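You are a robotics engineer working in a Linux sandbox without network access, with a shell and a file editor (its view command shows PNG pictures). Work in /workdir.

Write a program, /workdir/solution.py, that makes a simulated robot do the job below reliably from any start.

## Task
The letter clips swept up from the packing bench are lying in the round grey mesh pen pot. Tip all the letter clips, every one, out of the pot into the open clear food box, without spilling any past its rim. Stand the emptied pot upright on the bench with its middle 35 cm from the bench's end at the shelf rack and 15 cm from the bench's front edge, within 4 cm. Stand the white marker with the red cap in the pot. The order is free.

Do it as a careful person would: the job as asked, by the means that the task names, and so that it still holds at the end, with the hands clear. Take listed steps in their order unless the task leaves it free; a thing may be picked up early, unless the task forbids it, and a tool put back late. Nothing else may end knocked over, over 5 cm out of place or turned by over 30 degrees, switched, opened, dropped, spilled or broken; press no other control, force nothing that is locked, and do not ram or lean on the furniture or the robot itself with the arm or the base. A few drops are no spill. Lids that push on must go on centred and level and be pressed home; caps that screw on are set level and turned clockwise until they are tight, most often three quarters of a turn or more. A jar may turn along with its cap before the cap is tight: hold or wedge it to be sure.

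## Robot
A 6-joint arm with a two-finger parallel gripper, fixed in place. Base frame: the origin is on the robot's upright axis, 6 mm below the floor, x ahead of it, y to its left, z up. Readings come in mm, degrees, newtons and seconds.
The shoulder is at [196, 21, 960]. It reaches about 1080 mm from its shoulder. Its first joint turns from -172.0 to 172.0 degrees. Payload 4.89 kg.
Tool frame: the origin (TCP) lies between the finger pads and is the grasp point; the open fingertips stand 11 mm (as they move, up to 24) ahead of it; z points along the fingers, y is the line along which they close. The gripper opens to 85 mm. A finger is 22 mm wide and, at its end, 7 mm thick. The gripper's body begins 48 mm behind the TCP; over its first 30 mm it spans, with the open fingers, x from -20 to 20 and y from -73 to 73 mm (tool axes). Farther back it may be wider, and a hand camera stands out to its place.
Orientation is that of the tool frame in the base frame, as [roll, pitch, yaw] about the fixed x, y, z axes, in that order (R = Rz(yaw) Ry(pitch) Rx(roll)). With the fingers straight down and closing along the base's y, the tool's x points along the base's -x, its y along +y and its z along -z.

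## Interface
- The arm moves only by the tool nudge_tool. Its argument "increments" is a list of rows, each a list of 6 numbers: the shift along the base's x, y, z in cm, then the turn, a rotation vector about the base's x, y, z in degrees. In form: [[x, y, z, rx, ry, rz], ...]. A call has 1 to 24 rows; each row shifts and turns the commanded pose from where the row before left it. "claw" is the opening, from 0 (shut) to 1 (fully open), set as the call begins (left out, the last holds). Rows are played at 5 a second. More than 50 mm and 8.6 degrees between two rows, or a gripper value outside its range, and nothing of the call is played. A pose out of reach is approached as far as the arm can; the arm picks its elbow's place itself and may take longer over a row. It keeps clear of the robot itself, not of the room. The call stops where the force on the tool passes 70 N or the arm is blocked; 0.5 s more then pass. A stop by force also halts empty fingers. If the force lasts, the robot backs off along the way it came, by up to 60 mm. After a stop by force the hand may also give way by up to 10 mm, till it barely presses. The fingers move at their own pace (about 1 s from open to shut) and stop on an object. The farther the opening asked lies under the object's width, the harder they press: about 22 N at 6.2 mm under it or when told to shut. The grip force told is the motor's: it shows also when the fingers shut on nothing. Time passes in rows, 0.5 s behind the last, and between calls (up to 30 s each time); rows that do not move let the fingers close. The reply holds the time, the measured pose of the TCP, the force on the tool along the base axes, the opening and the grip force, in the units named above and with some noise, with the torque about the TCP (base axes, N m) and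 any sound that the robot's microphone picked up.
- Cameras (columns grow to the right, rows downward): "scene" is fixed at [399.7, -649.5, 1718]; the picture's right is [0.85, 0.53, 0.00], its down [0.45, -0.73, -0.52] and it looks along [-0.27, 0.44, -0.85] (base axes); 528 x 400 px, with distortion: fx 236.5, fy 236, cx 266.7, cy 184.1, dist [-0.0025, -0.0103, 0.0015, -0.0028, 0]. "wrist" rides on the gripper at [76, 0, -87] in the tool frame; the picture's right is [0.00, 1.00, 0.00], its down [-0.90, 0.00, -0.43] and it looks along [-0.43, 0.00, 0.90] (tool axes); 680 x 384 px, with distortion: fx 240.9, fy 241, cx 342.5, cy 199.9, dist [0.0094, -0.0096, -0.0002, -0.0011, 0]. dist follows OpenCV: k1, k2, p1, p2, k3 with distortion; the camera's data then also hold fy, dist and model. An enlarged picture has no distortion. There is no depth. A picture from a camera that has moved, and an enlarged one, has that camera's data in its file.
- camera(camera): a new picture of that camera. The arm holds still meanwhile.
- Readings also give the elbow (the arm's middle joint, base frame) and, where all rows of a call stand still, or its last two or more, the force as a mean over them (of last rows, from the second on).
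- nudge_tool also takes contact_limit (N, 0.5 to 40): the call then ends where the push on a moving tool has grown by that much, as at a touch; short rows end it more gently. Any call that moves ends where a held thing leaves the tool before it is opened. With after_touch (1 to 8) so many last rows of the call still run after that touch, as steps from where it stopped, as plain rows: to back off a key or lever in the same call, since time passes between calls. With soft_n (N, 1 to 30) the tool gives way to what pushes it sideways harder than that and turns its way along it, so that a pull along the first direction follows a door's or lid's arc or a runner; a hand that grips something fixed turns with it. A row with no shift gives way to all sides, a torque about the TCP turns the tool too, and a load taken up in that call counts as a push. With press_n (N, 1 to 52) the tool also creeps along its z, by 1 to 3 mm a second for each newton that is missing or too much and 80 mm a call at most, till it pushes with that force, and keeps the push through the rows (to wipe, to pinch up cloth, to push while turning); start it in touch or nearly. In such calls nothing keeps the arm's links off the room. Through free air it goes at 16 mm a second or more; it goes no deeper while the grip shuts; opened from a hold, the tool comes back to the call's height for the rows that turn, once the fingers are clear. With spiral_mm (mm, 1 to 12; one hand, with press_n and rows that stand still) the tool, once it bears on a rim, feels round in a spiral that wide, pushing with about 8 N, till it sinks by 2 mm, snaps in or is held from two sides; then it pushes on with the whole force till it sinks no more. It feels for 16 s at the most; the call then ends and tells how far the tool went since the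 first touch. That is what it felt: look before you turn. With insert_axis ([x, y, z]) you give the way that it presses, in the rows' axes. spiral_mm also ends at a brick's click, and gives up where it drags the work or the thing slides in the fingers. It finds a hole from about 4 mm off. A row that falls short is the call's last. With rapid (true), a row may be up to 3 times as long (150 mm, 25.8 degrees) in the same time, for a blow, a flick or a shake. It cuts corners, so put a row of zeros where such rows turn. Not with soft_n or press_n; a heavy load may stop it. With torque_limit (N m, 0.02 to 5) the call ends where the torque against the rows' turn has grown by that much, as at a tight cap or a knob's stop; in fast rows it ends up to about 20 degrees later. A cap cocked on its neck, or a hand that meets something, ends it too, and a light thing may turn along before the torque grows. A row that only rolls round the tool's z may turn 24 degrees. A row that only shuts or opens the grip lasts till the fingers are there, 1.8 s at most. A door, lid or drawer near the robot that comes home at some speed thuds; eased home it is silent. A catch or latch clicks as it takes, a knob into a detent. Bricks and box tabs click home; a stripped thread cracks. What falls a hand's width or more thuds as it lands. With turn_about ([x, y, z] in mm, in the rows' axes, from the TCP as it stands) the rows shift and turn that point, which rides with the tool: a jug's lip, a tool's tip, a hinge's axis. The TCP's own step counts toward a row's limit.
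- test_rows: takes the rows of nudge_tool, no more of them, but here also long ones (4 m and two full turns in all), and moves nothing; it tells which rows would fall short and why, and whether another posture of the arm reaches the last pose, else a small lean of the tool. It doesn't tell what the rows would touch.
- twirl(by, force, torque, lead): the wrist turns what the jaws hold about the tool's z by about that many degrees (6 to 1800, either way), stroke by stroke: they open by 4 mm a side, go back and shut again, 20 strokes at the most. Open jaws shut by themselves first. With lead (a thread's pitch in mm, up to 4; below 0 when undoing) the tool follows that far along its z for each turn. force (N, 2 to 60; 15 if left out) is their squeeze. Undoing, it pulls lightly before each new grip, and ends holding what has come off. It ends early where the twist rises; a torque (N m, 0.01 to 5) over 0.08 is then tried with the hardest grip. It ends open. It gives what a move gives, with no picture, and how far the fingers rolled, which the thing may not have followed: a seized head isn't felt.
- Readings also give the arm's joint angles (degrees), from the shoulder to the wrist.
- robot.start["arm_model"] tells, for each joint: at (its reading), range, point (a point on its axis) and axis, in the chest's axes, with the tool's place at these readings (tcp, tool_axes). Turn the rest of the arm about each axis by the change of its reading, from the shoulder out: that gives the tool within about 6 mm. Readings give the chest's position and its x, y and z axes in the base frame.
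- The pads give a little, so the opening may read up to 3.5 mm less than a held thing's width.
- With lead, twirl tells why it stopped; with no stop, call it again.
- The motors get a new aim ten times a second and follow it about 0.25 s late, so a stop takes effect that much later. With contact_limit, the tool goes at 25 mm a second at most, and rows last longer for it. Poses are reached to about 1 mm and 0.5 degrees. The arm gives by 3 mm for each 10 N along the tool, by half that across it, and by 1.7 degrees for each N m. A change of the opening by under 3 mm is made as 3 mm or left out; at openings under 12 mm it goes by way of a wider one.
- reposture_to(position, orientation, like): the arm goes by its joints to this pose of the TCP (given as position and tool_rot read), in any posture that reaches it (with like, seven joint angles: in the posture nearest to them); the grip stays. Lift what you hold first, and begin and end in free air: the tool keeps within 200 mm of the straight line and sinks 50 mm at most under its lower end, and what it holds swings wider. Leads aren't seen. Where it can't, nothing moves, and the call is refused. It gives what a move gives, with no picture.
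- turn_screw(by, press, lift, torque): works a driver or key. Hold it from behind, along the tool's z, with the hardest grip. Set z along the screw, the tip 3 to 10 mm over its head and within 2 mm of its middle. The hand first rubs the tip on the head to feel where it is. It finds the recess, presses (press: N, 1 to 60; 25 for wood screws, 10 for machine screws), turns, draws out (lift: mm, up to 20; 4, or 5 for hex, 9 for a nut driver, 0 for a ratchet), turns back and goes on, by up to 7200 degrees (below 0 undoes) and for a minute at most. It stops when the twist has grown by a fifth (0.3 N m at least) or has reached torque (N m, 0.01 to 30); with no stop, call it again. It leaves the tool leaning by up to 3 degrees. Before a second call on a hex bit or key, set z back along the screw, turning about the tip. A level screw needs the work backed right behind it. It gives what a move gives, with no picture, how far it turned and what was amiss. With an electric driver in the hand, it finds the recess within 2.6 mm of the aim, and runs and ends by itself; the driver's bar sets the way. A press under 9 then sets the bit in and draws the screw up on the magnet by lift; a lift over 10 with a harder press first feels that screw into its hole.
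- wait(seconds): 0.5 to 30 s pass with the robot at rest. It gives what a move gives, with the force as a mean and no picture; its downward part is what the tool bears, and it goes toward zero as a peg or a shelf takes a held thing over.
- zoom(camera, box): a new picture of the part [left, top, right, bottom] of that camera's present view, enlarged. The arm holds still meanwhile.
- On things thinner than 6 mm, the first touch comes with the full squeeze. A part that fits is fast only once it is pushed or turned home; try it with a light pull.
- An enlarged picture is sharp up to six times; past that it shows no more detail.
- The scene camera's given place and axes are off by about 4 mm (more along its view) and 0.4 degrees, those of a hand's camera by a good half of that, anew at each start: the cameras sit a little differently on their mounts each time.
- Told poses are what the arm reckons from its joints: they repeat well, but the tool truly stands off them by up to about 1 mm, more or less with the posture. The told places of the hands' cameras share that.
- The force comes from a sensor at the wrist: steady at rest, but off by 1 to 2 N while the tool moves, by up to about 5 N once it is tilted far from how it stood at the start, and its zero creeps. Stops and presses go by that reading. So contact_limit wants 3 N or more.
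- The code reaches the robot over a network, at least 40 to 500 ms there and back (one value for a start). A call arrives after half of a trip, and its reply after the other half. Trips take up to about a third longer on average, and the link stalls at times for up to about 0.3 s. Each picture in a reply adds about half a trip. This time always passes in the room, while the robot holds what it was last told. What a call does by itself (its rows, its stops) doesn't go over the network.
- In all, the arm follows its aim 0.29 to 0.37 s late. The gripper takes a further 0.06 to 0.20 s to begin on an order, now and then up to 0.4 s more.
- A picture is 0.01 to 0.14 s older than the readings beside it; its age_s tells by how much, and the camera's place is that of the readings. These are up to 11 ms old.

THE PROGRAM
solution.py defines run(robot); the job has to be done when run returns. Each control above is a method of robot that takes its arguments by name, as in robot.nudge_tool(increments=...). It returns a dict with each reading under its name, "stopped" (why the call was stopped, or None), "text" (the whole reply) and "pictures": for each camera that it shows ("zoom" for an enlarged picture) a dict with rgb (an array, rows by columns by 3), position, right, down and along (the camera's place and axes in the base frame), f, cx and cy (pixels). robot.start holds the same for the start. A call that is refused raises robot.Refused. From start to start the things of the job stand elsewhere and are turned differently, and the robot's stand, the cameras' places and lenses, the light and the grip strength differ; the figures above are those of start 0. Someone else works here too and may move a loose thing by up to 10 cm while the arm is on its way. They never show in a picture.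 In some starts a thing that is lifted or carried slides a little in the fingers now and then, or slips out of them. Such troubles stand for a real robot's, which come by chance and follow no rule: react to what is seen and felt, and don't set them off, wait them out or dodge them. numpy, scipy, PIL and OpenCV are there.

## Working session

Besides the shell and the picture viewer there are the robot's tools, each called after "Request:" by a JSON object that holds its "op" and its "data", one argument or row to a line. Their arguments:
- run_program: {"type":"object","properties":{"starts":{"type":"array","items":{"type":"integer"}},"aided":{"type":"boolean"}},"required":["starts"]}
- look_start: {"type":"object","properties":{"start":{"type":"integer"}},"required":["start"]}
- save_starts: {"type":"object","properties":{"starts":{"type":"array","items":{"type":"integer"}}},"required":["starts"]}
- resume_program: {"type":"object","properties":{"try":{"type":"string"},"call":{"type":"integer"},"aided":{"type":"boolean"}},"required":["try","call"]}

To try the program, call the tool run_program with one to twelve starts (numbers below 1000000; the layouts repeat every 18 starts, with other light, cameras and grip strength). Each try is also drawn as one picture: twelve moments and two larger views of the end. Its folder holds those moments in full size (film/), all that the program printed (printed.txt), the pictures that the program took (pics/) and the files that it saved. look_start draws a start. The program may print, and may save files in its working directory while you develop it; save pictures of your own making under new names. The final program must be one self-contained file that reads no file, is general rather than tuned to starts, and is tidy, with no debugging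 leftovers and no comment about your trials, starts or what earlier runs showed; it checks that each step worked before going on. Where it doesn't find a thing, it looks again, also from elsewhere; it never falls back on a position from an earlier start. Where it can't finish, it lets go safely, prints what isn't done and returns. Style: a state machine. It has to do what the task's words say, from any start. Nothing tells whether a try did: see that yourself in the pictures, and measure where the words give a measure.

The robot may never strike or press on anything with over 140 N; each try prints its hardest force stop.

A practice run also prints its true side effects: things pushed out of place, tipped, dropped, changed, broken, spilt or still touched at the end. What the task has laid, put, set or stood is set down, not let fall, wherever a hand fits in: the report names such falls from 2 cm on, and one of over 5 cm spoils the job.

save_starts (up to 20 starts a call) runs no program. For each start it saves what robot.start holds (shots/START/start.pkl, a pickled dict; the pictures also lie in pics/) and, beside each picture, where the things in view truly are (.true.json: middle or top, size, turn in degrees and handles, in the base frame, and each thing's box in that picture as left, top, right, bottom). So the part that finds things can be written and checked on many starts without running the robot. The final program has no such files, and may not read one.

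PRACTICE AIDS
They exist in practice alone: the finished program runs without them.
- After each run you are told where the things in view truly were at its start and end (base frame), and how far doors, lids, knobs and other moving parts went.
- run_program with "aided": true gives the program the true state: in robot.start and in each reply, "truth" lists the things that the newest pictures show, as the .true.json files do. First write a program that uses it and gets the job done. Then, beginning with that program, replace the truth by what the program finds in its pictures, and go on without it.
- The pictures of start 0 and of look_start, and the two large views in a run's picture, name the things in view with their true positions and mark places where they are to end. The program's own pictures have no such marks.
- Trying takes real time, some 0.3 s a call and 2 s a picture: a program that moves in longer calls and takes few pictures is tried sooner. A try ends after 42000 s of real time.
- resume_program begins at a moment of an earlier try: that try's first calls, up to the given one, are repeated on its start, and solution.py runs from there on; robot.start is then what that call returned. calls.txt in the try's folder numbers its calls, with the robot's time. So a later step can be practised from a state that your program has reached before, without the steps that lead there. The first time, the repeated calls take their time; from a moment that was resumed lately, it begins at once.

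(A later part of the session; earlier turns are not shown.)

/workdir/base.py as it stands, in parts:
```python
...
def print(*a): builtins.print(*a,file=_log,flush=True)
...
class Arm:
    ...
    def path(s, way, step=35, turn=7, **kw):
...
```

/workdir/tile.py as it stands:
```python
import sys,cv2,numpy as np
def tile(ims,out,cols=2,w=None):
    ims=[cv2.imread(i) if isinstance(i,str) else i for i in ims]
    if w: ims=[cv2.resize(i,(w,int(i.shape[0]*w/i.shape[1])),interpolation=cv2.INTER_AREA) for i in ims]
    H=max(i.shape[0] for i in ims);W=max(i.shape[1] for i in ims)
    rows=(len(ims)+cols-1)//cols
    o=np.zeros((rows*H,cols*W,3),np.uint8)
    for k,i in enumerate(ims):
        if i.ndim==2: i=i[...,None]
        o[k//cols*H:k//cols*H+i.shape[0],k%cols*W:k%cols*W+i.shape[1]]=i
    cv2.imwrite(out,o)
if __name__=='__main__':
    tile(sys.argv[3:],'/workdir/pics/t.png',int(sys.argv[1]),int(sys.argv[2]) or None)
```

```bash
cd /workdir; for s in 2 4; do grep "inhand \[-" runs/006_start$s/log.txt | sed -e 's/F \[[^]]*\]//; s/stopped in row \([0-9]*\): the force[^{]*{[^}]*}/TOUCH\1/' | cut -c1-130 | grep -v look; done; d=$(ls -d runs/007*); cut -c1-250 $d/log.txt | grep "^{" | sed "s/'name': 'pen pot', //; s/'size': [^]]*\], //"
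```

```text
pregrasp claw 25.2 [ 666. -471.  993.]  w 79.5 31.8    inhand [-25.6   0.4  14.8] tilt 0
gripped  26.5 [ 666. -471. 1012.]  w 79.5 31.4    inhand [-25.3   0.   15.7] tilt 0
gripped  27.6 [ 666. -471. 1082.]  w 79.5 31.6    inhand [-25.4  -0.1  15.7] tilt 1
lifted  30.2 [ 666. -472. 1082.]  w 79.5 32.2    inhand [-26.4  -0.4  15.8] tilt 55
lifted  35.7 [ 748. -118. 1120.]  w 78.9 32.2    inhand [-24.2   0.1  18.3] tilt 62
boxfar  37.0 [ 721. -111. 1058.]  w 78.9 31.5    inhand [-24.7  -0.3  18.3] tilt 65
boxnear  39.0 [ 706. -108. 1027.]  w 78.9 31.1    inhand [-25.   -0.2  18. ] tilt 90
boxnear  43.7 [ 679. -102. 1022.]  w 77.2 31.5    inhand [-23.    0.2  22.1] tilt 125
poured  47.7 [ 746. -117. 1121.]  w 77.2 31.3    inhand [-22.8   0.   22.1] tilt 59
boxafter  53.4 [ 627.   91. 1104.]  w 77.2 32.0    inhand [-21.8   0.5  25.5] tilt 45
boxafter  54.3 [ 622.  100. 1104.]  w 77.2 32.1    inhand [-21.4   0.3  26. ] tilt 45
boxafter  56.7 [ 622.   99. 1104.]  w 77.2 31.6    inhand [-21.9  -0.   26.1] tilt 10
abovegoal  58.2 [ 622.  100. 1004.]  w 77.2 32.1    inhand [-21.   -0.2  26.5] tilt 10
abovegoal  59.7 [ 622.  100. 1000.]  w 77.2 32.4 TOUCH4  inhand [-21.5  -0.   26.6] tilt 9
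abovegoal claw 61.6 [ 622.  100. 1000.]  w 85.1 0.0    inhand [-22.3   0.9  35.3] tilt 0
pregrasp claw 23.2 [ 585. -431.  995.]  w 77.5 28.0    inhand [-25.8   0.6  15.7] tilt 0
gripped  24.8 [ 586. -430. 1016.]  w 77.5 28.3    inhand [-26.2   0.6  16. ] tilt 0
gripped  26.0 [ 586. -430. 1085.]  w 77.5 27.7    inhand [-25.8   0.7  16.1] tilt 0
lifted  28.5 [ 587. -430. 1085.]  w 77.5 28.0    inhand [-26.1   0.4  16. ] tilt 55
lifted  34.1 [ 750. -231. 1121.]  w 77.2 27.4    inhand [-24.5  -0.8  19.9] tilt 54
lifted  35.3 [ 763. -214. 1124.]  w 77.2 27.9    inhand [-24.3  -0.2  20.4] tilt 55
boxfar  36.6 [ 738. -211. 1060.]  w 77.2 27.6    inhand [-24.2  -0.6  20.6] tilt 57
boxnear  38.6 [ 722. -210. 1029.]  w 77.2 28.3    inhand [-25.1  -0.5  20.3] tilt 82
boxnear  43.4 [ 695. -208. 1024.]  w 77.2 27.7    inhand [-24.1  -0.7  19.8] tilt 121
poured  47.3 [ 764. -213. 1123.]  w 77.2 27.2    inhand [-24.1   0.1  20. ] tilt 55
boxafter  52.8 [ 649.   58. 1105.]  w 77.2 27.5    inhand [-24.    0.6  22. ] tilt 43
boxafter  55.2 [ 649.   58. 1105.]  w 77.2 27.7    inhand [-24.1   0.4  21.9] tilt 12
abovegoal  56.8 [ 649.   59. 1007.]  w 77.2 27.8    inhand [-24.3   0.4  22.1] tilt 12
abovegoal  58.2 [ 649.   59. 1004.]  w 77.2 28.0 TOUCH4  inhand [-25.    0.5  22.3] tilt 11
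abovegoal claw 60.2 [ 649.   59. 1004.]  w 85.3 0.1    inhand [-27.9   0.4  29.3] tilt 0
{'centre': [652.0, 130.0, 1068.0], 'yaw': -157.0, 'tilt': 48, 'foot_top_z': [993.0, 1142.0]}
{'centre': [655.0, 129.0, 1065.0], 'yaw': -160.0, 'tilt': 41, 'foot_top_z': [991.0, 1139.0]}
{'centre': [658.0, 127.0, 1063.0], 'yaw': -164.0, 'tilt': 34, 'foot_top_z': [991.0, 1135.0]}
{'centre': [475.0, 204.0, 904.0], 'yaw': -105.0, 'tilt': 141, 'foot_top_z': [834.0, 974.0]}
{'centre': [457.0, 214.0, 843.0], 'yaw': -123.0, 'tilt': 159, 'foot_top_z': [778.0, 908.0]}
{'centre': [434.0, 226.0, 734.0], 'yaw': -140.0, 'tilt': 117, 'foot_top_z': [671.0, 796.0]}
{'centre': [415.0, 236.0, 628.0], 'yaw': -140.0, 'tilt': 83, 'foot_top_z': [576.0, 680.0]}
{'centre': [388.0, 251.0, 468.0], 'yaw': -126.0, 'tilt': 42, 'foot_top_z': [395.0, 542.0]}
{'centre': [358.0, 267.0, 269.0], 'yaw': -105.0, 'tilt': 21, 'foot_top_z': [204.0, 335.0]}
{'centre': [327.0, 284.0, 60.0], 'yaw': -95.0, 'tilt': 54, 'foot_top_z': [-1.0, 122.0]}
{'centre': [277.0, 303.0, 124.0], 'yaw': -103.0, 'tilt': 107, 'foot_top_z': [63.0, 184.0]}
{'centre': [234.0, 320.0, 154.0], 'yaw': -120.0, 'tilt': 159, 'foot_top_z': [88.0, 219.0]}
{'centre': [193.0, 336.0, 155.0], 'yaw': -128.0, 'tilt': 145, 'foot_top_z': [90.0, 221.0]}
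{'centre': [156.0, 350.0, 135.0], 'yaw': -122.0, 'tilt': 101, 'foot_top_z': [75.0, 194.0]}
{'centre': [105.0, 369.0, 78.0], 'yaw': -100.0, 'tilt': 49, 'foot_top_z': [5.0, 152.0]}
{'centre': [39.0, 397.0, 71.0], 'yaw': -85.0, 'tilt': 18, 'foot_top_z': [11.0, 131.0]}
```

```bash
cd /workdir; cat > data.py <<'E'
import pickle,glob,re,numpy as np
def logs(pat='runs/00[56]_*'):
    out={}
    for d in sorted(glob.glob('/workdir/'+pat)):
        try: L=pickle.load(open(d+'/log.pkl','rb'))
        except Exception: continue
        if len(L)>15: out[int(d.split('start')[-1])]={l['tag']:l for l in L}
    return dict(sorted(out.items()))
E
python3 - <<'E'
import cv2,numpy as np
from data import logs
from tile import tile
D=logs(); ims=[]
for s in (1,2,5,6,9,10):
    rgb=D[s]['survey1']['pic']['rgb']; l=np.log(cv2.GaussianBlur(rgb.astype(np.float32),(0,0),0.8)+8)
    y=l[...,0]*.6+l[...,1]*.4-l[...,2]
    ims+=[rgb[:270,:,::-1],np.clip((y+0.1)*450,0,255).astype(np.uint8)[:270]]
tile(ims,'pics/t.png',2)
for s in D: print(s,np.median(D[s]['survey1']['pic']['rgb'][60:150,150:550].reshape(-1,3),axis=0),end='; ')
E
```

```text
0 [142. 142. 120.]; 1 [143. 138. 126.]; 2 [145. 133. 123.]; 3 [163. 156. 123.]; 4 [165. 149. 127.]; 5 [163. 146. 129.]; 6 [133. 140. 118.]; 7 [144. 145. 119.]; 8 [215. 203. 178.]; 9 [131. 114.  99.]; 10 [140. 137. 125.]; 11 [157. 151. 137.]; 12 [165. 163. 146.]; 
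```

View /workdir/pics/t.png

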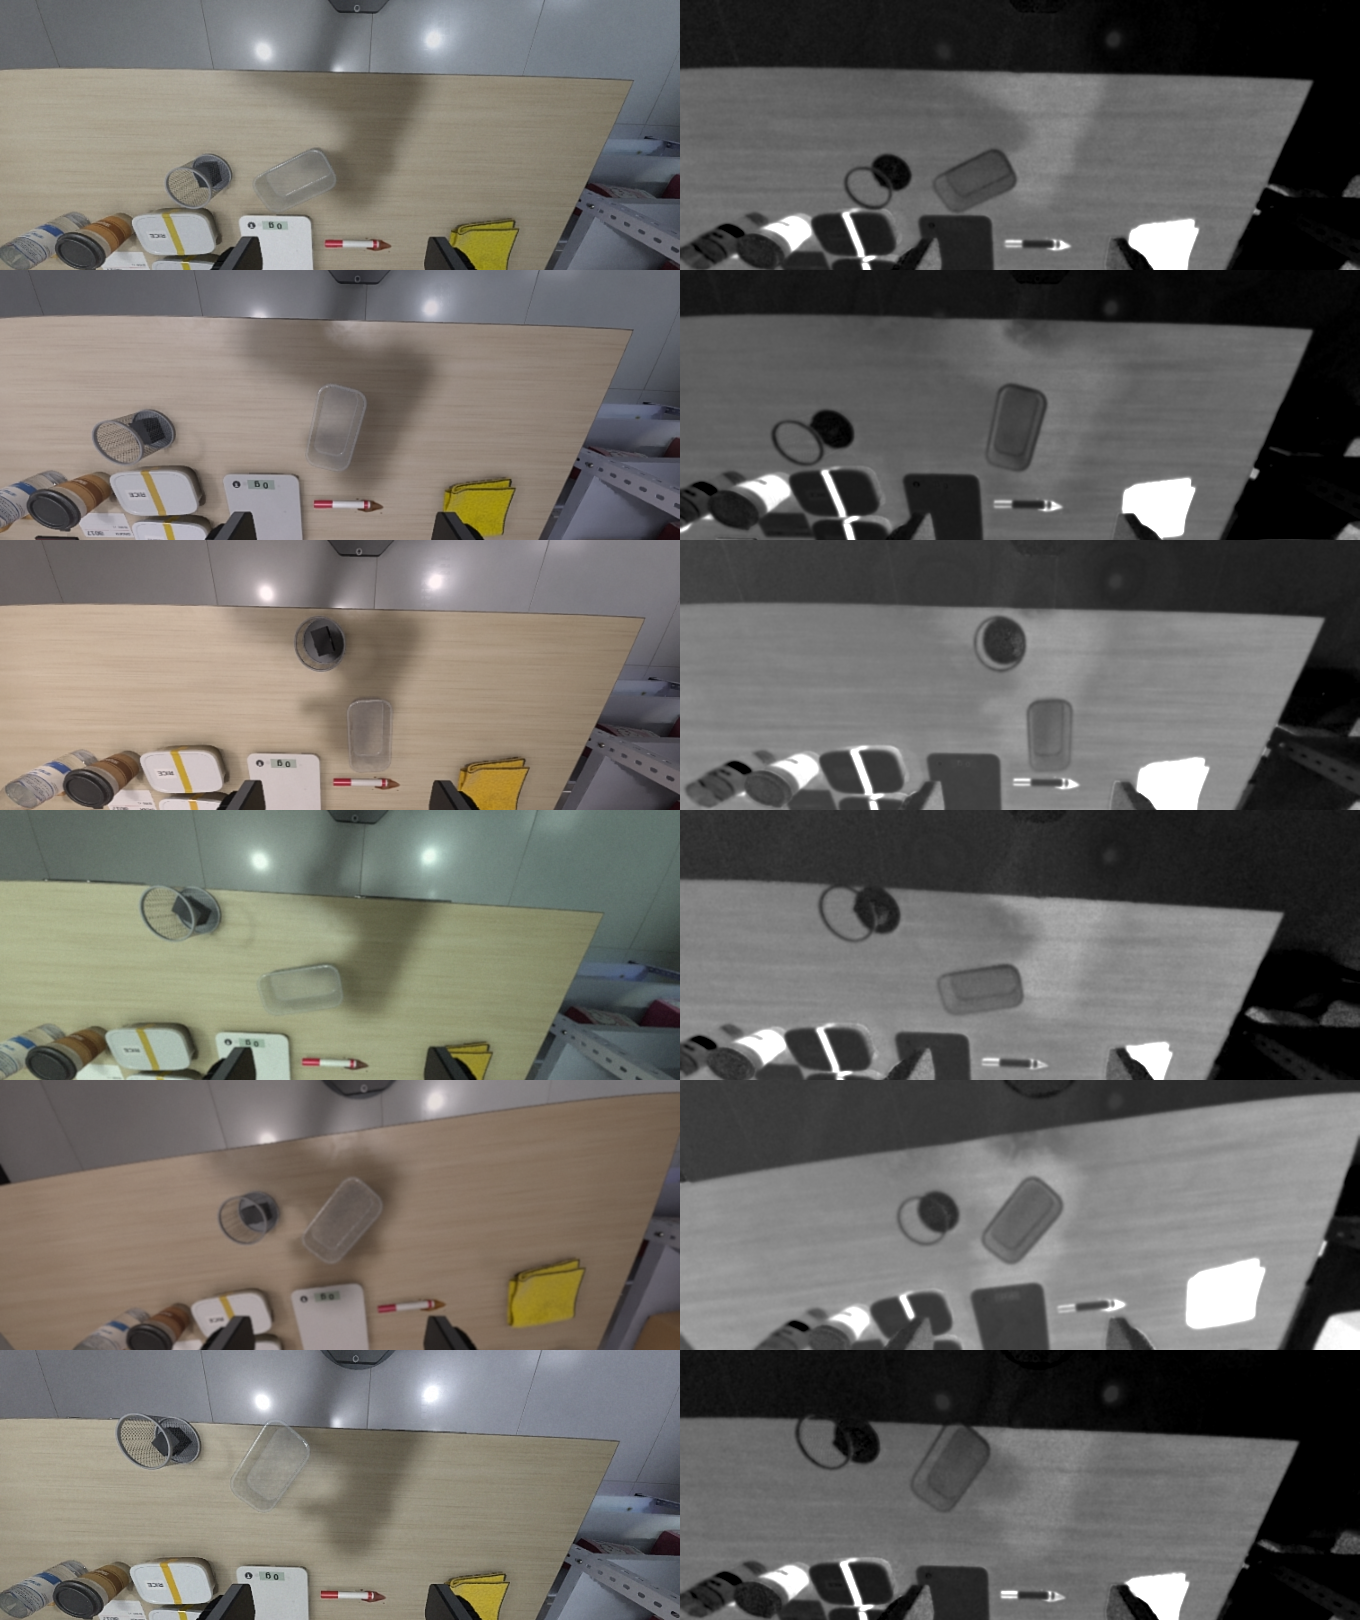

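```bash
cd /workdir; python3 - <<'E'
import cv2,numpy as np
from data import logs
from tile import tile
D=logs(); ims=[]
for s,t in ((10,'pregrasp'),(12,'boxfar'),(4,'boxnear'),(2,'poured'),(1,'boxafter'),(4,'abovegoal')):
    rgb=D[s][t]['pic']['rgb']; l=np.log(cv2.GaussianBlur(rgb.astype(np.float32),(0,0),0.8)+8)
    y=l[...,0]*.6+l[...,1]*.4-l[...,2]
    ims+=[rgb[:,160:520,::-1],np.clip((y+0.1)*400,0,255).astype(np.uint8)[:,160:520]]
tile(ims,'pics/t.png',4)
for s in (0,1,2,3): p=D[s]['survey1']['pic']; print(p['f'],p['fy'],p['cx'],p['cy'],p['dist'],p['model'],p['position']-D[s]['survey1']['position'],p['along'])
E
```

```text
240.9 241.0 342.5 199.9 [ 0.0094 -0.0096 -0.0002 -0.0011  0.    ] radial [-75.6   0.   87.6] [ 0.4312  0.0029 -0.9022]
240.9 241.0 342.5 199.9 [ 0.0094 -0.0096 -0.0002 -0.0011  0.    ] radial [-75.7   0.2  87.7] [ 0.4342  0.0011 -0.9008]
240.9 241.0 342.5 199.9 [ 0.0094 -0.0096 -0.0002 -0.0011  0.    ] radial [-74.9  -0.1  87.7] [ 4.270e-01 -8.000e-04 -9.043e-01]
240.9 241.0 342.5 199.9 [ 0.0094 -0.0096 -0.0002 -0.0011  0.    ] radial [-75.4   0.1  88.2] [ 4.294e-01  1.000e-04 -9.031e-01]
```

View /workdir/pics/t.png

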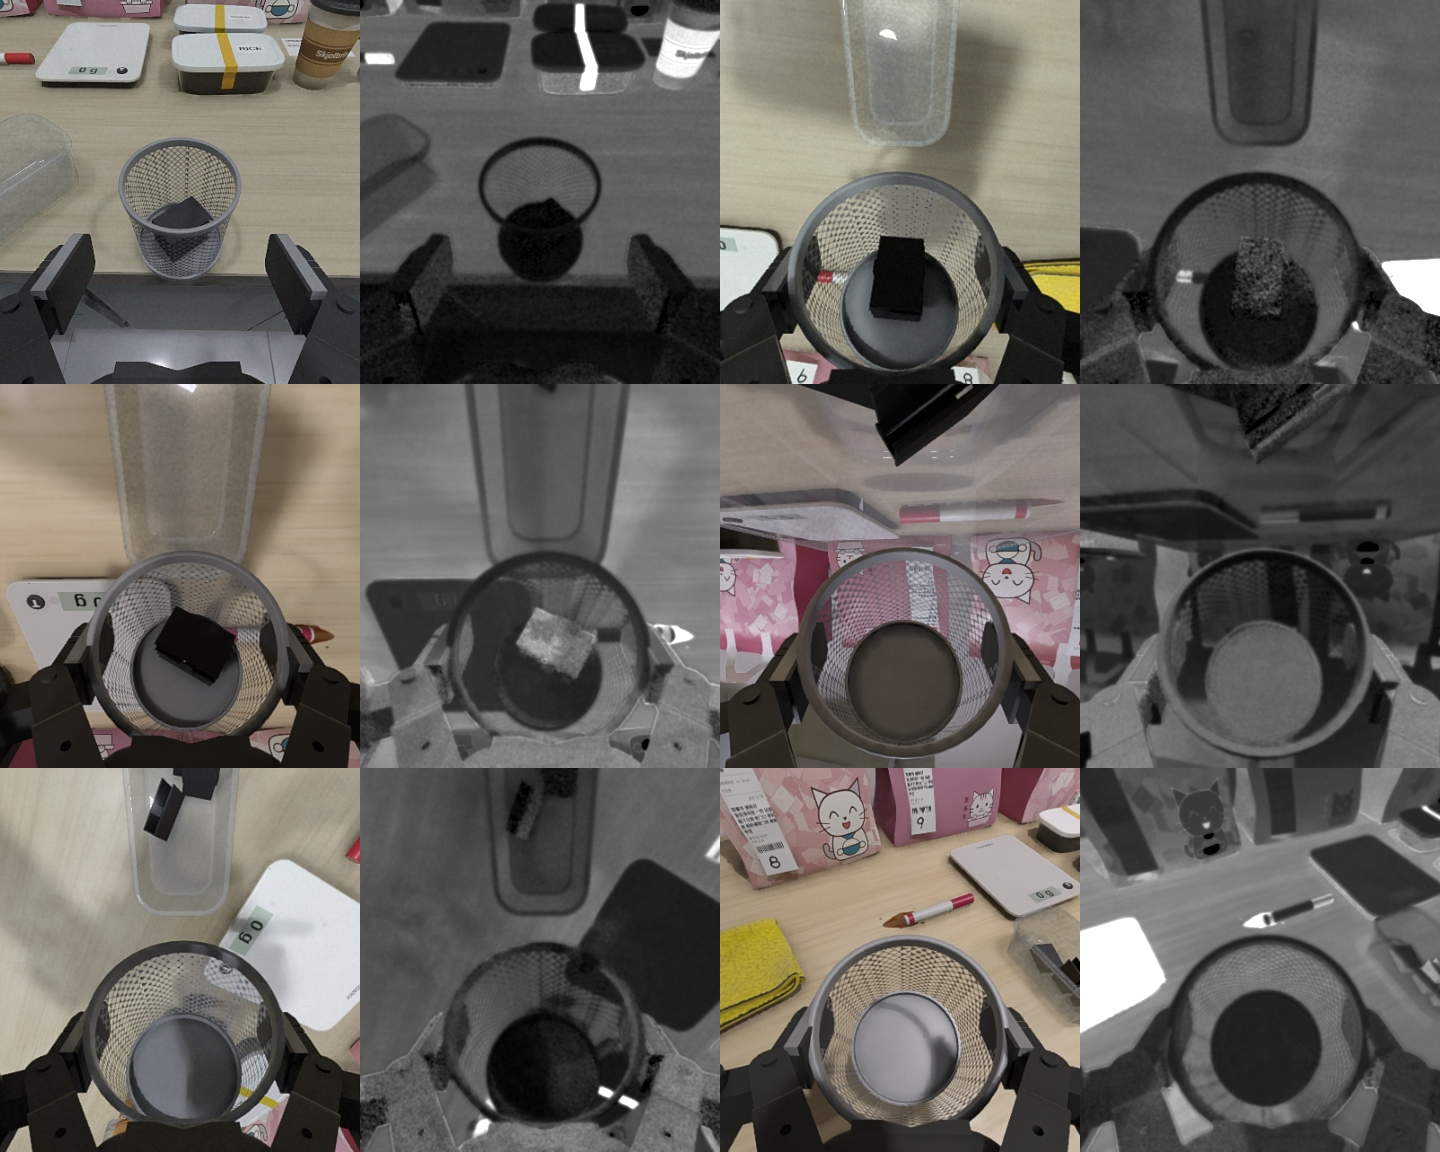

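```bash
cd /workdir; mkdir -p src; cat > src/a_vision.py <<'E'
"""Tip the letter clips into the food box, stand the pot at its place, stand the marker in it.

Lengths are in mm and angles in degrees, in the robot's base frame. The file has three
parts: seeing (outline models fitted to wrist pictures), moving (the Hand), and the
state machine that does the job (the Job).
"""
from collections import Counter, namedtuple
from itertools import product

import cv2
import numpy as np
from scipy.spatial.transform import Rotation

POT_RADIUS, POT_HEIGHT, POT_FLOOR, POT_BEAD = 40.0, 98.0, 4.0, 1.8
BOX_LENGTH, BOX_WIDTH, BOX_HEIGHT, BOX_CORNER, BOX_FLANGE = 162.0, 90.0, 61.0, 22.0, 4.0
MARKER_LENGTH, MARKER_RADIUS, CAP_LENGTH = 134.0, 9.0, 44.0
GOAL_FROM_FRONT, GOAL_FROM_END, GOAL_TOLERANCE = 150.0, 350.0, 40.0
USUAL_BENCH_HEIGHT = 908.0  # only where looking and feeling for the top begin

UP = np.array([0.0, 0.0, 1.0])

# A thing: the middle of its foot, and its axis tilted from upright toward the azimuth.
Place = namedtuple("Place", "foot azimuth tilt")
# The tool: its camera side faces the azimuth, and its fingers lean from straight down that way.
Pose = namedtuple("Pose", "tcp azimuth lean")


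# ---------------------------------------------------------------- geometry

def heading(azimuth):
    return np.array([np.cos(np.radians(azimuth)), np.sin(np.radians(azimuth)), 0.0])


def bearing(vector):
    return np.degrees(np.arctan2(vector[1], vector[0]))


def unwrap(angle, near, period=360.0):
    """The equivalent of an angle that lies closest to another."""
    return near + (angle - near + period / 2) % period - period / 2


def apart(a, b):
    """Distance of two points as seen from above."""
    return float(np.hypot(*(a - b)[:2]))


def axes(azimuth, tilt):
    return Rotation.from_euler("ZY", [azimuth, tilt], degrees=True).as_matrix()


def tool_axes(azimuth, lean):
    return axes(azimuth, -lean) * [1, -1, -1]


def to_base(place, points):
    return place.foot + np.asarray(points, float) @ axes(place.azimuth, place.tilt).T


def circle(radius, height, count=32):
    angle = np.linspace(0, 2 * np.pi, count, endpoint=False)
    return np.c_[radius * np.cos(angle), radius * np.sin(angle), np.full(count, height)]


def cylinder(radius, height):
    return np.r_[circle(radius, 0), circle(radius, height)]


def span(reach, step):
    count = int(reach / step)
    return step * np.arange(-count, count + 1)


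def box_rim():
    """Evenly spread points on the middle line of the box's flange."""
    x, y = BOX_LENGTH / 2 - BOX_CORNER, BOX_WIDTH / 2 - BOX_CORNER
    r = BOX_CORNER - BOX_FLANGE / 2
    quarter = np.array([(x + r, y * t) for t in (0.3, 0.9)]
                       + [(x, y) + r * heading(a)[:2] for a in (28, 62)]
                       + [(x * t, y + r) for t in (0.92, 0.66, 0.4, 0.13)])
    half = np.r_[quarter, quarter[::-1] * [-1, 1]]
    return np.c_[np.r_[half, -half], np.full(2 * len(half), BOX_HEIGHT - 1)]


def gap_to_box(box, point):
    """How far a point lies outside the box's outline, as seen from above."""
    local = np.abs((point - box.foot) @ axes(box.azimuth, 0))[:2]
    beyond = local - [BOX_LENGTH / 2 - BOX_CORNER, BOX_WIDTH / 2 - BOX_CORNER]
    return float(np.hypot(*np.maximum(beyond, 0))) - BOX_CORNER


# ---------------------------------------------------------------- seeing

class View:
    """A wrist picture as maps of log colour ratios, which shadows and colour casts hardly change.

    The wood is yellower than the pot, the box, the marker's barrel and the floor.
    Parts hidden by the hand or its load read NaN.
    """

    def __init__(self, picture):
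        lens = np.array([[picture["f"], 0, picture["cx"]],
                         [0, picture.get("fy", picture["f"]), picture["cy"]], [0, 0, 1]])
        rgb = cv2.undistort(np.ascontiguousarray(picture["rgb"]), lens,
                            np.asarray(picture.get("dist", np.zeros(5)), float))
        red, green, blue = cv2.split(np.log(cv2.GaussianBlur(np.float32(rgb), (0, 0), 0.8) + 8))
        self.yellow = 0.6 * red + 0.4 * green - blue
        self.red = red - green
        self.light = (red + green + blue) / 3
        self.focal = picture["f"]
        self.eye = np.asarray(picture["position"], float)
        self.matrix = lens @ np.array([picture["right"], picture["down"], picture["along"]])

    def project(self, origins, offsets):
        """Pixels (as complex numbers) and pixels per mm, for each origin and each offset."""
        a = np.float32((np.atleast_2d(origins) - self.eye) @ self.matrix.T)
        b = np.float32(np.atleast_2d(offsets) @ self.matrix.T)
        nearness = 1 / np.maximum(a[:, 2:] + b[:, 2], 5)
        pixels = (a[:, :1] + 1j * a[:, 1:2]) + (b[:, 0] + 1j * b[:, 1])
        return pixels * nearness, self.focal * nearness

    def silhouette(self, points):
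        pixels = self.project(np.zeros(3), points)[0][0]
        hull = cv2.convexHull(np.int32(np.round(np.c_[pixels.real, pixels.imag])))
        return cv2.fillConvexPoly(np.zeros(self.light.shape, np.uint8), hull, 1) > 0

    def hide(self, points):
        hidden = self.silhouette(points)
        for layer in (self.yellow, self.red, self.light):
            layer[hidden] = np.nan

    def at(self, layer, origins, offsets):
        return sample(layer, self.project(origins, offsets)[0])

    def across(self, layer, origins, loop, reach, least=2.5):
        """A layer just inside, on and just outside a closed curve; reach in mm, least in pixels."""
        pixels, scale = self.project(origins, loop)
        normal = 1j * (np.roll(pixels, 1, axis=1) - np.roll(pixels, -1, axis=1))
        outward = np.sign((normal * np.conj(pixels - pixels.mean(axis=1, keepdims=True))).real)
        normal *= outward * np.maximum(reach * scale, least) / (np.abs(normal) + 1e-6)
        return [sample(layer, pixels + side * normal) for side in (-1, 0, 1)]


def sample(layer, pixels):
    return cv2.remap(layer, np.float32(pixels.real), np.float32(pixels.imag), cv2.INTER_LINEAR,
                     borderMode=cv2.BORDER_CONSTANT, borderValue=np.nan)


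def support(contrast, unit, needed=0.7):
    """Mean evidence (-1 to 1) of each row, less where under the needed share of it is in view."""
    seen = np.isfinite(contrast)
    evidence = np.where(seen, contrast / (np.abs(contrast) + unit), 0)
    return evidence.sum(axis=1) / np.maximum(seen.sum(axis=1), needed * contrast.shape[1])


def pot_score(view, feet, turn):
    """A thin grey ring above a grey disc."""
    rim = circle(POT_RADIUS - POT_BEAD, POT_HEIGHT - POT_BEAD) @ turn.T
    inner, on, outer = view.across(view.yellow, feet, rim, 4)
    ring = support(np.minimum(inner, outer) - on, 0.04) + support(outer - on, 0.04)
    _, on, outer = view.across(view.yellow, feet, circle(POT_RADIUS - 3, POT_FLOOR) @ turn.T, 6)
    return (ring + support(outer - on, 0.04)) / 3


def box_score(view, feet, turn):
    """A faint grey line all round the rim."""
    inner, on, outer = view.across(view.yellow, feet, box_rim() @ turn.T, 5)
    line = support(np.minimum(inner, outer) - on, 0.02, 0.35)
    return (2 * line + support(outer - on, 0.02, 0.35)) / 3


def marker_score(view, feet, turn):
    """A red cap on a white barrel with a red band at its tail."""
    axis = turn[:, 2]
    side = turn[:, 1] * MARKER_RADIUS
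    joint = MARKER_LENGTH - CAP_LENGTH

    def along(layer, heights, aside=0.0):
        return view.at(layer, feet, np.outer(heights, axis) + aside * side)

    def flanks(layer, heights):
        return np.hstack([along(layer, heights, 0.6 * s) - along(layer, heights, 1.4 * s)
                          for s in (-1, 1)])

    cap, barrel = np.linspace(joint + 3, joint + 36, 6), np.linspace(joint - 3, 15, 6)
    ends = along(view.red, [joint + 2, 8, MARKER_LENGTH - 2]) \
        - along(view.red, [joint - 2, 13, MARKER_LENGTH + 3])
    colours = support(along(view.red, cap) - along(view.red, barrel), 0.4)
    shape = (support(flanks(view.red, cap), 0.4) + support(-flanks(view.yellow, barrel), 0.06)
             + support(flanks(view.red, [6]), 0.4) + support(ends, 0.4)) / 4
    blotchy = np.ptp(np.nan_to_num(along(view.red, barrel[1:-1])), axis=1)
    return (colours + shape) / 2 - blotchy / 2


def held_pot_score(view, feet, turn):
    """Edges of the rim and the floor from close by; means over short arcs cancel the mesh."""
    total = 0
    top = POT_HEIGHT - POT_BEAD
    for radius, height in ((POT_RADIUS, top), (POT_RADIUS - 2 * POT_BEAD, top), (POT_RADIUS - 2, 6)):
        inner, _, outer = view.across(view.light, feet, circle(radius, height, 192) @ turn.T, 0, 1.5)
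        arcs = (outer - inner).reshape(len(inner), -1, 8).mean(axis=2)
        total = total + support(np.abs(arcs), 0.2) / 3
    return total


def best_place(view, score, points, azimuths, tilts, anchor=(0, 0, 0)):
    """Best match among all places that put the thing's anchor point at one of the points."""
    best = (-np.inf, None)
    for azimuth, tilt in product(azimuths, tilts):
        turn = axes(azimuth, tilt)
        for feet in np.array_split(points - turn @ anchor, len(points) // 4000 + 1):
            scores = score(view, feet, turn)
            if scores.max() > best[0]:
                best = (float(scores.max()), Place(feet[scores.argmax()], azimuth, tilt))
    return best


def around(point, reach, step):
    return point + np.array(list(product(span(reach, step), span(reach, step), [0])))


# How a thing shows while it rests on the bench; middle and rest are the heights
# of its middle on its own axis and of that middle above the bench.
Model = namedtuple("Model", "score enough azimuths tilt middle rest")
STANDING_POT = Model(pot_score, 0.3, [0], 0, 0, 0)
LYING_POT = Model(pot_score, 0.3, range(0, 360, 6), 90, POT_HEIGHT / 2, POT_RADIUS)
BOX = Model(box_score, 0.3, range(0, 180, 5), 0, 0, 0)
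LYING_MARKER = Model(marker_score, 0.35, range(0, 360, 8), -90, MARKER_LENGTH / 2, MARKER_RADIUS)


def match(view, model, spots):
    """Score and place of the best match at or near the given spots of the bench."""
    points = spots + model.rest * UP
    anchor = model.middle * UP
    score, place = best_place(view, model.score, points, model.azimuths, [model.tilt], anchor)
    for step in (2.0, 1.0, 0.4):
        turns = span(3 * step, step) if len(model.azimuths) > 1 else np.zeros(1)
        score, place = best_place(view, model.score, around(to_base(place, anchor), 3 * step, step),
                                  place.azimuth + turns, [model.tilt], anchor)
    return score, place


def match_edge(views, origin, azimuths, distances, stretch):
    """Score, inward azimuth and distance from the origin of the best straight border of the wood."""
    best = (-np.inf, None, None)
    for azimuth in azimuths:
        inward = heading(azimuth)
        lines = origin + np.outer(distances, inward)
        points = np.outer(stretch, heading(azimuth + 90))
        steps = [view.at(view.yellow, lines, points + depth * inward)
                 - view.at(view.yellow, lines, points - depth * inward)
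                 for view in views for depth in (5, 15)]
        scores = support(np.hstack(steps), 0.06, 0.2)
        if scores.max() > best[0]:
            best = (float(scores.max()), azimuth, distances[scores.argmax()])
    return best


def match_bench(views, height):
    """The bench's front corner at the rack, with x toward its back and y away from it; or None."""
    front_score, azimuth, distance = match_edge(views, height * UP, span(25, 0.25),
                                                np.arange(250, 750, 2.0), np.arange(-700, 300, 20))
    on_front = height * UP + distance * heading(azimuth)
    end_score, _, distance = match_edge(views, on_front, [azimuth - 90],
                                        np.arange(-900, -100, 1.0), np.arange(10, 400, 10))
    if min(front_score, end_score) < 0.35:
        return None
    return Place(on_front + distance * heading(azimuth - 90), azimuth, 0)


def solid_area(mask, width):
    """Pixels of a mask that lie in patches at least so many pixels wide."""
    return int(cv2.morphologyEx(np.uint8(mask), cv2.MORPH_OPEN, np.ones((width, width))).sum())


def hand_parts(opening):
    """Corners of blocks that enclose the fingers, knuckles and palm, in the tool frame."""
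    half, tip = opening / 2, 13 if opening > 75 else 25
    yield list(product((-22, 22), (-60, 60), (-70, -44)))
    for s in (-1, 1):
        yield list(product((-12, 12), (s * (half - 1), s * (half + 14)), (-35, tip)))
        yield list(product((-20, 20), (s * (half - 1), s * (half + 32)), (-60, tip - 42)))
E
cat > ev.py <<'E'
import sys,time; sys.path.insert(0,'src')
from a_vision import *
from data import logs
np.set_printoptions(precision=1,suppress=True,linewidth=200)
def mkview(l,load=None):
    v=View(l['pic']); R=Rotation.from_euler('xyz',l['tool_rot'],degrees=True)
    for part in hand_parts(l['grip']): v.hide(l['position']+R.apply(part))
    if load is not None: v.hide(load)
    return v
def pose_of(l):
    R=Rotation.from_euler('xyz',l['tool_rot'],degrees=True).as_matrix(); az=bearing(R[:,1])+90
    return Pose(np.array(l['position']),az,np.degrees(np.arctan2(R[:,2]@heading(az),-R[2,2])))
def tbench(l):
    b=l['truth']['packing bench']; a=b['yaw']+90
    return Place(np.array(b['top'])-410*heading(a)+800*heading(a+90),a,0)
def spots(b): return to_base(b,list(product(np.arange(10,560,5),np.arange(-1250,-30,5),[0])))
E
python3 - <<'E'
from ev import *
D=logs()
for s,L in D.items():
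    V=[mkview(L[f'survey{k}']) for k in range(3)]; tb=tbench(L['survey2']); T=L['survey2']['truth']
    t=time.time(); b=match_bench(V,tb.foot[2]); o=f'{s} bench {(b.foot-tb.foot)[:2]} {b.azimuth-tb.azimuth:.1f} {time.time()-t:.1f}s'
    for n,m in (('pen pot',STANDING_POT),('food box',BOX),('marker pen',LYING_MARKER)):
        o+=' | '+n[-3:]; t=time.time()
        for v in V:
            sc,p=match(v,m,spots(b)); c=to_base(p,[0,0,59.5])
            o+=f" {sc:.2f}/{apart(c,np.array(T[n]['centre'])):.0f}"
        o+=f' {(time.time()-t)/3:.1f}s'
    print(o,flush=True)
E
```

```text
0 bench [-3.5 -2.6] 0.5 0.3s | pot 0.18/427 0.43/4 0.46/4 0.1s | box 0.35/2 0.27/2 0.32/256 1.3s | pen 0.35/47 0.57/4 0.39/22 1.8s
1 bench [-9.7 -4.9] 0.8 0.3s | pot 0.58/4 0.57/2 0.54/2 0.0s | box 0.35/609 0.53/444 0.47/596 0.7s | pen 0.29/687 0.55/3 0.30/87 1.6s
2 bench [-0.   1.6] -0.2 0.3s | pot 0.21/326 0.41/9 0.52/5 0.0s | box 0.40/5 0.47/362 0.32/3 0.7s | pen 0.36/114 0.54/4 0.28/58 1.6s
3 bench [ 0.5 -1.5] 0.0 0.3s | pot 0.22/7 0.47/3 0.36/2 0.0s | box 0.30/165 0.32/754 0.24/591 0.7s | pen 0.38/109 0.56/2 0.31/696 1.6s
4 bench [-7.8 -0.5] 0.2 0.2s | pot 0.21/8 0.57/6 0.51/4 0.0s | box 0.36/215 0.27/620 0.46/683 0.7s | pen 0.36/36 0.54/7 0.38/106 1.7s
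5 bench [4.8 6.2] 0.0 0.3s | pot 0.51/4 0.49/4 0.52/5 0.0s | box 0.37/719 0.35/266 0.44/660 0.7s | pen 0.29/66 0.55/4 0.35/28 1.6s
6 bench [-4.1 -3.6] 0.0 0.3s | pot 0.44/4 0.40/5 0.44/3 0.0s | box 0.24/4 0.33/654 0.33/626 0.7s | pen 0.31/64 0.56/5 0.21/643 1.6s
7 bench [-0.6  3.1] -0.2 0.3s | pot 0.56/5 0.50/5 0.48/2 0.1s | box 0.29/489 0.27/481 0.36/679 0.9s | pen 0.33/701 0.60/4 0.61/1 1.7s
8 bench [-4. -1.] 0.2 0.3s | pot 0.50/2 0.50/2 0.53/1 0.1s | box 0.41/804 0.33/822 0.30/701 0.9s | pen 0.35/13 0.60/0 0.65/4 1.7s
9 bench [-1.9  2. ] 0.0 0.3s | pot 0.53/1 0.48/3 0.47/0 0.1s | box 0.36/602 0.29/3 0.25/614 0.9s | pen 0.52/4 0.54/3 0.60/5 1.7s
10 bench [-4.3 -2.1] 0.0 0.3s | pot 0.32/3 0.32/6 0.42/4 0.1s | box 0.39/603 0.33/532 0.48/625 1.1s | pen 0.30/696 0.53/4 0.31/56 1.8s
11 bench [-7.6 -3.1] 0.5 0.3s | pot 0.46/3 0.45/4 0.46/2 0.1s | box 0.32/3 0.22/479 0.36/673 0.8s | pen 0.29/706 0.57/3 0.46/2 1.7s
12 bench [-0.7 -0.6] 0.0 0.3s | pot 0.53/6 0.49/6 0.48/4 0.1s | box 0.36/836 0.39/862 0.34/772 0.8s | pen 0.29/72 0.54/4 0.30/81 1.8s
```

```bash
cd /workdir; python3 - <<'E'
from ev import *
from tile import tile
D=logs(); ims=[]
g=np.array([[x,y,60] for y in np.arange(-60,60,.5) for x in np.arange(-100,100,.5)])
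def rect(v,layer,P,shape):
    px=v.project(P,[0,0,0])[0].reshape(shape); return sample(layer,px)
for s,t in ((5,'survey1'),(12,'boxfar'),(4,'boxnear'),(9,'boxfar')):
    l=D[s][t]; v=mkview(l); T=l['truth']['food box']; p=Place(np.r_[T['centre'][:2],T['foot_top_z'][0]],T['yaw'],0)
    y=rect(v,v.yellow,to_base(p,g),(240,400)); y=np.clip(np.nan_to_num(y-np.nanmedian(y))*1200+128,0,255).astype(np.uint8)
    y=cv2.cvtColor(y,cv2.COLOR_GRAY2BGR)
    for q in box_rim(): cv2.circle(y,(int(q[0]*2+200),int(q[1]*2+120)),1,(0,0,255),-1)
    ims.append(y)
g=np.array([[0,y,z] for y in np.arange(-25,25,.5) for z in np.arange(-30,170,.5)])
for s in (0,5,8,9):
    l=D[s]['markertop']; v=mkview(l); T=l['truth']['marker pen']; az=T['yaw']+90; p=Place(np.array(T['centre'])+59.5*heading(az),az,-90)
    P=to_base(p,g); r=rect(v,v.red,P,(100,400)); y=rect(v,v.yellow,P,(100,400))
    ims.append(np.uint8(np.clip(np.nan_to_num(np.vstack([r*120+50,y*400+60])),0,255)))
    prof=r[50]; e=np.where(np.diff((prof>0.5*(prof[280]+prof[160])).astype(int)))[0]/2-30; print(s,e,'cap',prof[280],'barrel',prof[160],'stain',prof[45],'wood',r[5,200])
tile(ims,'pics/t.png',4)
E
```

```text
0 [-17.   -3.    2.5  12.5  92.5 138. ] cap 0.6235158 barrel -0.039629254 stain 0.5771696 wood 0.009763226
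5 [ -9.   -3.    4.5  14.   93.  137.5] cap 0.93745244 barrel 0.05613047 stain 0.5866123 wood 0.115416095
8 [-19.5  -5.5   0.5  10.5  90.5 136.5] cap 0.81580627 barrel -0.031429395 stain 0.52616346 wood 0.062487938
9 [-19.5  -8.5   0.    9.   89.5 135. ] cap 0.9136415 barrel 0.052753977 stain 0.45745605 wood 0.1422439
```

View /workdir/pics/t.png

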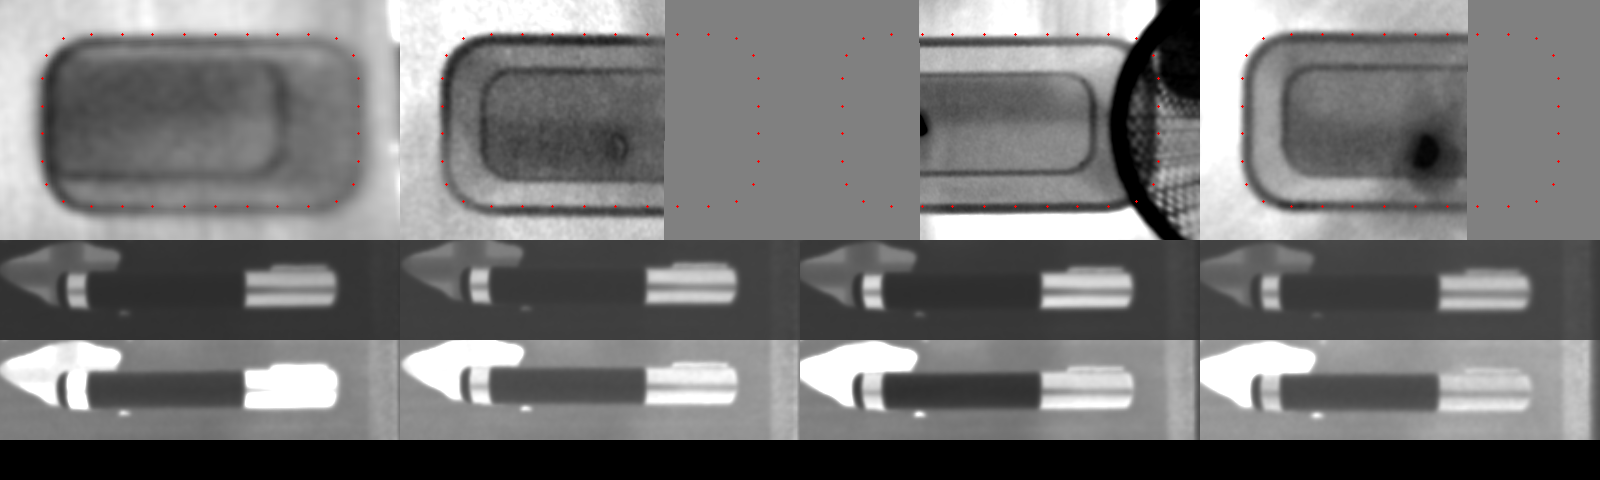

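```bash
cd /workdir; cat > edit.py <<'E'
import re
def swap(path,name,new):
    """replace a top-level def or a method by name"""
    s=open(path).read()
    m=re.search(r'^( *)def '+name+r'\(',s,re.M); ind=m.group(1)
    e=re.compile(r'\n\n+(?= {0,%d}\S)'%len(ind)).search(s,m.start())
    end=e.start() if e else len(s.rstrip())
    open(path,'w').write(s[:m.start()]+new.strip('\n')+s[end:])
def rep(path,a,b):
    s=open(path).read(); assert s.count(a)==1,(s.count(a),a); open(path,'w').write(s.replace(a,b))
V='/workdir/src/a_vision.py'; H='/workdir/src/b_hand.py'; J='/workdir/src/c_job.py'
E
python3 - <<'E'
from edit import *
rep(V,"61.0, 22.0, 4.0","61.0, 25.0, 6.0")
rep(V,"134.0, 9.0, 44.0","134.0, 9.0, 44.0")
swap(V,'box_score','''
def box_score(view, feet, turn):
    """A faint grey line all round the rim, with the wood showing on both of its sides."""
    rim = box_rim() @ turn.T
    pixels = view.across(feet, rim, 5)
    inner, on, outer = (sample(view.yellow, p) for p in pixels)
    shade = sample(view.light, pixels[0]) - sample(view.light, pixels[2])
    clear = np.exp(-(shade / 0.3) ** 2 - ((outer - on) / 0.3) ** 2)
    line = support(clear * (np.minimum(inner, outer) - on), 0.01, 0.45)
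    border = support(clear * (outer - on), 0.02, 0.45)
    tint = view.at(view.yellow, feet, rim * [0.6, 0.6, 1]) - outer
    opaque = support(np.maximum(np.abs(tint + 0.06) - 0.07, 0), 0.03, 0.45)
    return (line + border - opaque) / 2
''')
swap(V,'across','''
    def across(self, origins, loop, reach, least=2.5):
        """Pixels just inside, on and just outside a closed curve; reach in mm, least in pixels."""
        pixels, scale = self.project(origins, loop)
        normal = 1j * (np.roll(pixels, 1, axis=1) - np.roll(pixels, -1, axis=1))
        outward = np.sign((normal * np.conj(pixels - pixels.mean(axis=1, keepdims=True))).real)
        normal *= outward * np.maximum(reach * scale, least) / (np.abs(normal) + 1e-6)
        return pixels - normal, pixels, pixels + normal
''')
swap(V,'pot_score','''
def pot_score(view, feet, turn):
    """A thin grey ring above a grey disc."""
    rim = circle(POT_RADIUS - POT_BEAD, POT_HEIGHT - POT_BEAD) @ turn.T
    inner, on, outer = (sample(view.yellow, p) for p in view.across(feet, rim, 4))
    ring = support(np.minimum(inner, outer) - on, 0.04) + support(outer - on, 0.04)
    floor = circle(POT_RADIUS - 1, POT_FLOOR) @ turn.T
    inner, _, outer = (sample(view.yellow, p) for p in view.across(feet, floor, 3, 2))
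    return (ring + support(outer - inner, 0.04)) / 3
''')
swap(V,'held_pot_score','''
def held_pot_score(view, feet, turn):
    """Edges of the rim and the floor from close by; means over short arcs cancel the mesh."""
    total = 0
    top = POT_HEIGHT - POT_BEAD
    for radius, height in ((POT_RADIUS, top), (POT_RADIUS - 2 * POT_BEAD, top), (POT_RADIUS - 2, 6)):
        inner, _, outer = view.across(feet, circle(radius, height, 192) @ turn.T, 0, 1.5)
        step = sample(view.light, outer) - sample(view.light, inner)
        total = total + support(np.abs(step.reshape(len(step), -1, 8).mean(axis=2)), 0.2) / 3
    return total
''')
swap(V,'marker_score','''
def marker_score(view, feet, turn):
    """A red cap on an evenly white barrel with a red band at its tail."""
    axis, side = turn[:, 2], turn[:, 1] * MARKER_RADIUS
    skin = turn[:, 0] * 0.7 * MARKER_RADIUS
    joint = MARKER_LENGTH - CAP_LENGTH

    def on(layer, heights):
        line = np.outer(heights, axis) + skin
        return view.at(layer, feet, np.r_[line - 0.55 * side, line + 0.55 * side])

    def stands_out(layer, heights):
        line = np.outer(heights, axis)
        return on(layer, heights) - view.at(layer, feet, np.r_[line - 1.5 * side, line + 1.5 * side])

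    cap, barrel = np.linspace(joint + 4, joint + 36, 4), np.linspace(joint - 8, 20, 4)
    white = on(view.red, barrel)
    colours = support(on(view.red, cap) - white, 0.4)
    ends = on(view.red, [joint + 2, 7, MARKER_LENGTH - 2]) \\
        - on(view.red, [joint - 2, 13, MARKER_LENGTH + 5])
    shape = (support(stands_out(view.red, cap), 0.4) + support(ends, 0.4)
             + support(-stands_out(view.yellow, barrel), 0.06)) / 3
    return (colours + shape - np.ptp(np.nan_to_num(white), axis=1)) / 2
''')
E
cat > ev1.py <<'E'
from ev import *
D=logs(*sys.argv[1:])
for s,L in D.items():
    V=[mkview(L[f'survey{k}']) for k in range(3)]; tb=tbench(L['survey2']); T=L['survey2']['truth']
    b=match_bench(V,tb.foot[2]); o=f'{s}'
    for n,m in (('pen pot',STANDING_POT),('food box',BOX),('marker pen',LYING_MARKER)):
        o+=' | '+n[-3:]; t=time.time(); fp=0; tc=np.array(T[n]['centre'])
        for v in V:
            S=spots(b); d=np.hypot(*(S-tc)[:,:2].T)
            sc,p=match(v,m,S[d<20]); c=to_base(p,[0,0,59.5])
            o+=f" {sc:.2f}/{apart(c,tc):.0f}"
            sc,p=match(v,m,S[d>50])
            if sc>fp: fp=sc; w=((p.foot-b.foot)@axes(b.azimuth,0))[:2].round()
        o+=f' FP {fp:.2f}{w}'
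    print(o,flush=True)
E
python3 ev1.py
```

```text
0 | pot 0.13/8 0.45/4 0.47/4 FP 0.20[ 526. -959.] | box 0.53/1 0.62/1 0.53/3 FP 0.20[  488. -1119.] | pen 0.14/24 0.59/3 0.34/16 FP 0.45[ 374. -685.]
1 | pot 0.60/5 0.58/2 0.55/2 FP 0.25[  386. -1008.] | box 0.45/4 0.44/2 0.43/3 FP 0.40[  384. -1212.] | pen 0.07/25 0.57/6 0.21/19 FP 0.43[ 383. -682.]
2 | pot 0.21/13 0.43/9 0.53/5 FP 0.26[ 480. -935.] | box 0.59/6 0.67/4 0.58/3 FP 0.25[ 429. -266.] | pen 0.12/21 0.58/5 0.20/16 FP 0.43[ 382. -687.]
3 | pot 0.22/6 0.47/3 0.36/2 FP 0.22[ 473. -976.] | box 0.47/1 0.58/3 0.47/5 FP 0.26[  400. -1081.] | pen 0.35/9 0.59/5 0.25/17 FP 0.44[ 380. -684.]
4 | pot 0.23/11 0.57/6 0.52/4 FP 0.29[ 341. -992.] | box 0.40/9 0.45/6 0.51/5 FP 0.35[  416. -1094.] | pen 0.35/13 0.58/10 0.12/17 FP 0.45[ 378. -682.]
5 | pot 0.52/4 0.50/4 0.52/5 FP 0.25[  388. -1019.] | box 0.52/5 0.55/3 0.48/2 FP 0.28[ 420. -534.] | pen 0.06/32 0.58/2 0.31/19 FP 0.43[ 381. -686.]
6 | pot 0.45/4 0.41/5 0.45/3 FP 0.21[  390. -1019.] | box 0.52/3 0.56/5 0.51/6 FP 0.22[  337. -1010.] | pen 0.06/13 0.57/6 0.04/9 FP 0.43[ 384. -684.]
7 | pot 0.57/5 0.51/5 0.50/2 FP 0.22[  349. -1194.] | box 0.56/4 0.59/3 0.53/3 FP 0.26[  389. -1175.] | pen 0.29/15 0.62/6 0.56/5 FP 0.46[ 381. -687.]
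8 | pot 0.51/3 0.51/2 0.54/1 FP 0.24[  348. -1191.] | box 0.62/2 0.61/2 0.53/3 FP 0.23[ 311. -144.] | pen 0.43/16 0.63/3 0.64/2 FP 0.45[ 379. -686.]
9 | pot 0.54/1 0.49/3 0.48/0 FP 0.23[ 480. -886.] | box 0.53/3 0.67/3 0.52/4 FP 0.27[  347. -1226.] | pen 0.54/5 0.56/5 0.58/5 FP 0.41[ 348. -687.]
10 | pot 0.34/3 0.32/6 0.43/4 FP 0.26[  391. -1018.] | box 0.46/6 0.52/5 0.44/6 FP 0.41[  388. -1221.] | pen 0.06/18 0.56/7 0.10/23 FP 0.43[ 377. -685.]
11 | pot 0.47/2 0.45/4 0.46/2 FP 0.24[  345. -1194.] | box 0.43/4 0.47/4 0.37/6 FP 0.27[  384. -1169.] | pen 0.31/13 0.59/6 0.37/6 FP 0.44[ 381. -687.]
12 | pot 0.54/6 0.50/6 0.49/4 FP 0.24[  345. -1197.] | box 0.43/5 0.45/4 0.35/6 FP 0.33[  387. -1222.] | pen 0.13/20 0.56/6 0.25/15 FP 0.42[ 372. -687.]
```

```bash
cd /workdir; python3 - <<'E'
from ev import *
from tile import tile
D=logs(); ims=[]
for s,m,w,pts in ((1,LYING_MARKER,(383,-682),np.outer(np.r_[0:134:15,92:134:3],UP)),(1,BOX,(384,-1212),box_rim()),(4,BOX,(416,-1094),box_rim())):
    L=D[s]; b=tbench(L['survey2']); R=[(match(mkview(L[f'survey{k}']),m,around(to_base(b,[*w,0]),20,5)),k) for k in range(3)]
    (sc,p),k=max(R,key=lambda r:r[0][0]); v=mkview(L[f'survey{k}']); print(sc,p,k,[round(r[0][0],2) for r in R])
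    pic=L[f'survey{k}']['pic']; im=cv2.undistort(pic['rgb'],np.array([[240.9,0,342.5],[0,241,199.9],[0,0,1]]),pic['dist'])[...,::-1].copy(); im[np.isnan(v.red),0]=255
    for q in v.project(to_base(p,pts),[0,0,0])[0][:,0]: cv2.circle(im,(int(q.real),int(q.imag)),1,(0,255,0),-1)
    ims.append(im)
tile(ims,'pics/t.png',3,560)
E
```

```text
0.0638443258931003 Place(foot=array([ 891.6, -248.9,  924. ]), azimuth=np.float64(287.4), tilt=-90) 0 [0.06, 0.06, 0.01]
0.39445799258020187 Place(foot=array([ 872.2, -745.4,  915. ]), azimuth=np.float64(135.2), tilt=0) 2 [0.0, 0.11, 0.39]
0.35082151616613066 Place(foot=array([ 845.8, -705.2,  916. ]), azimuth=np.float64(19.8), tilt=0) 2 [0.0, 0.06, 0.35]
```

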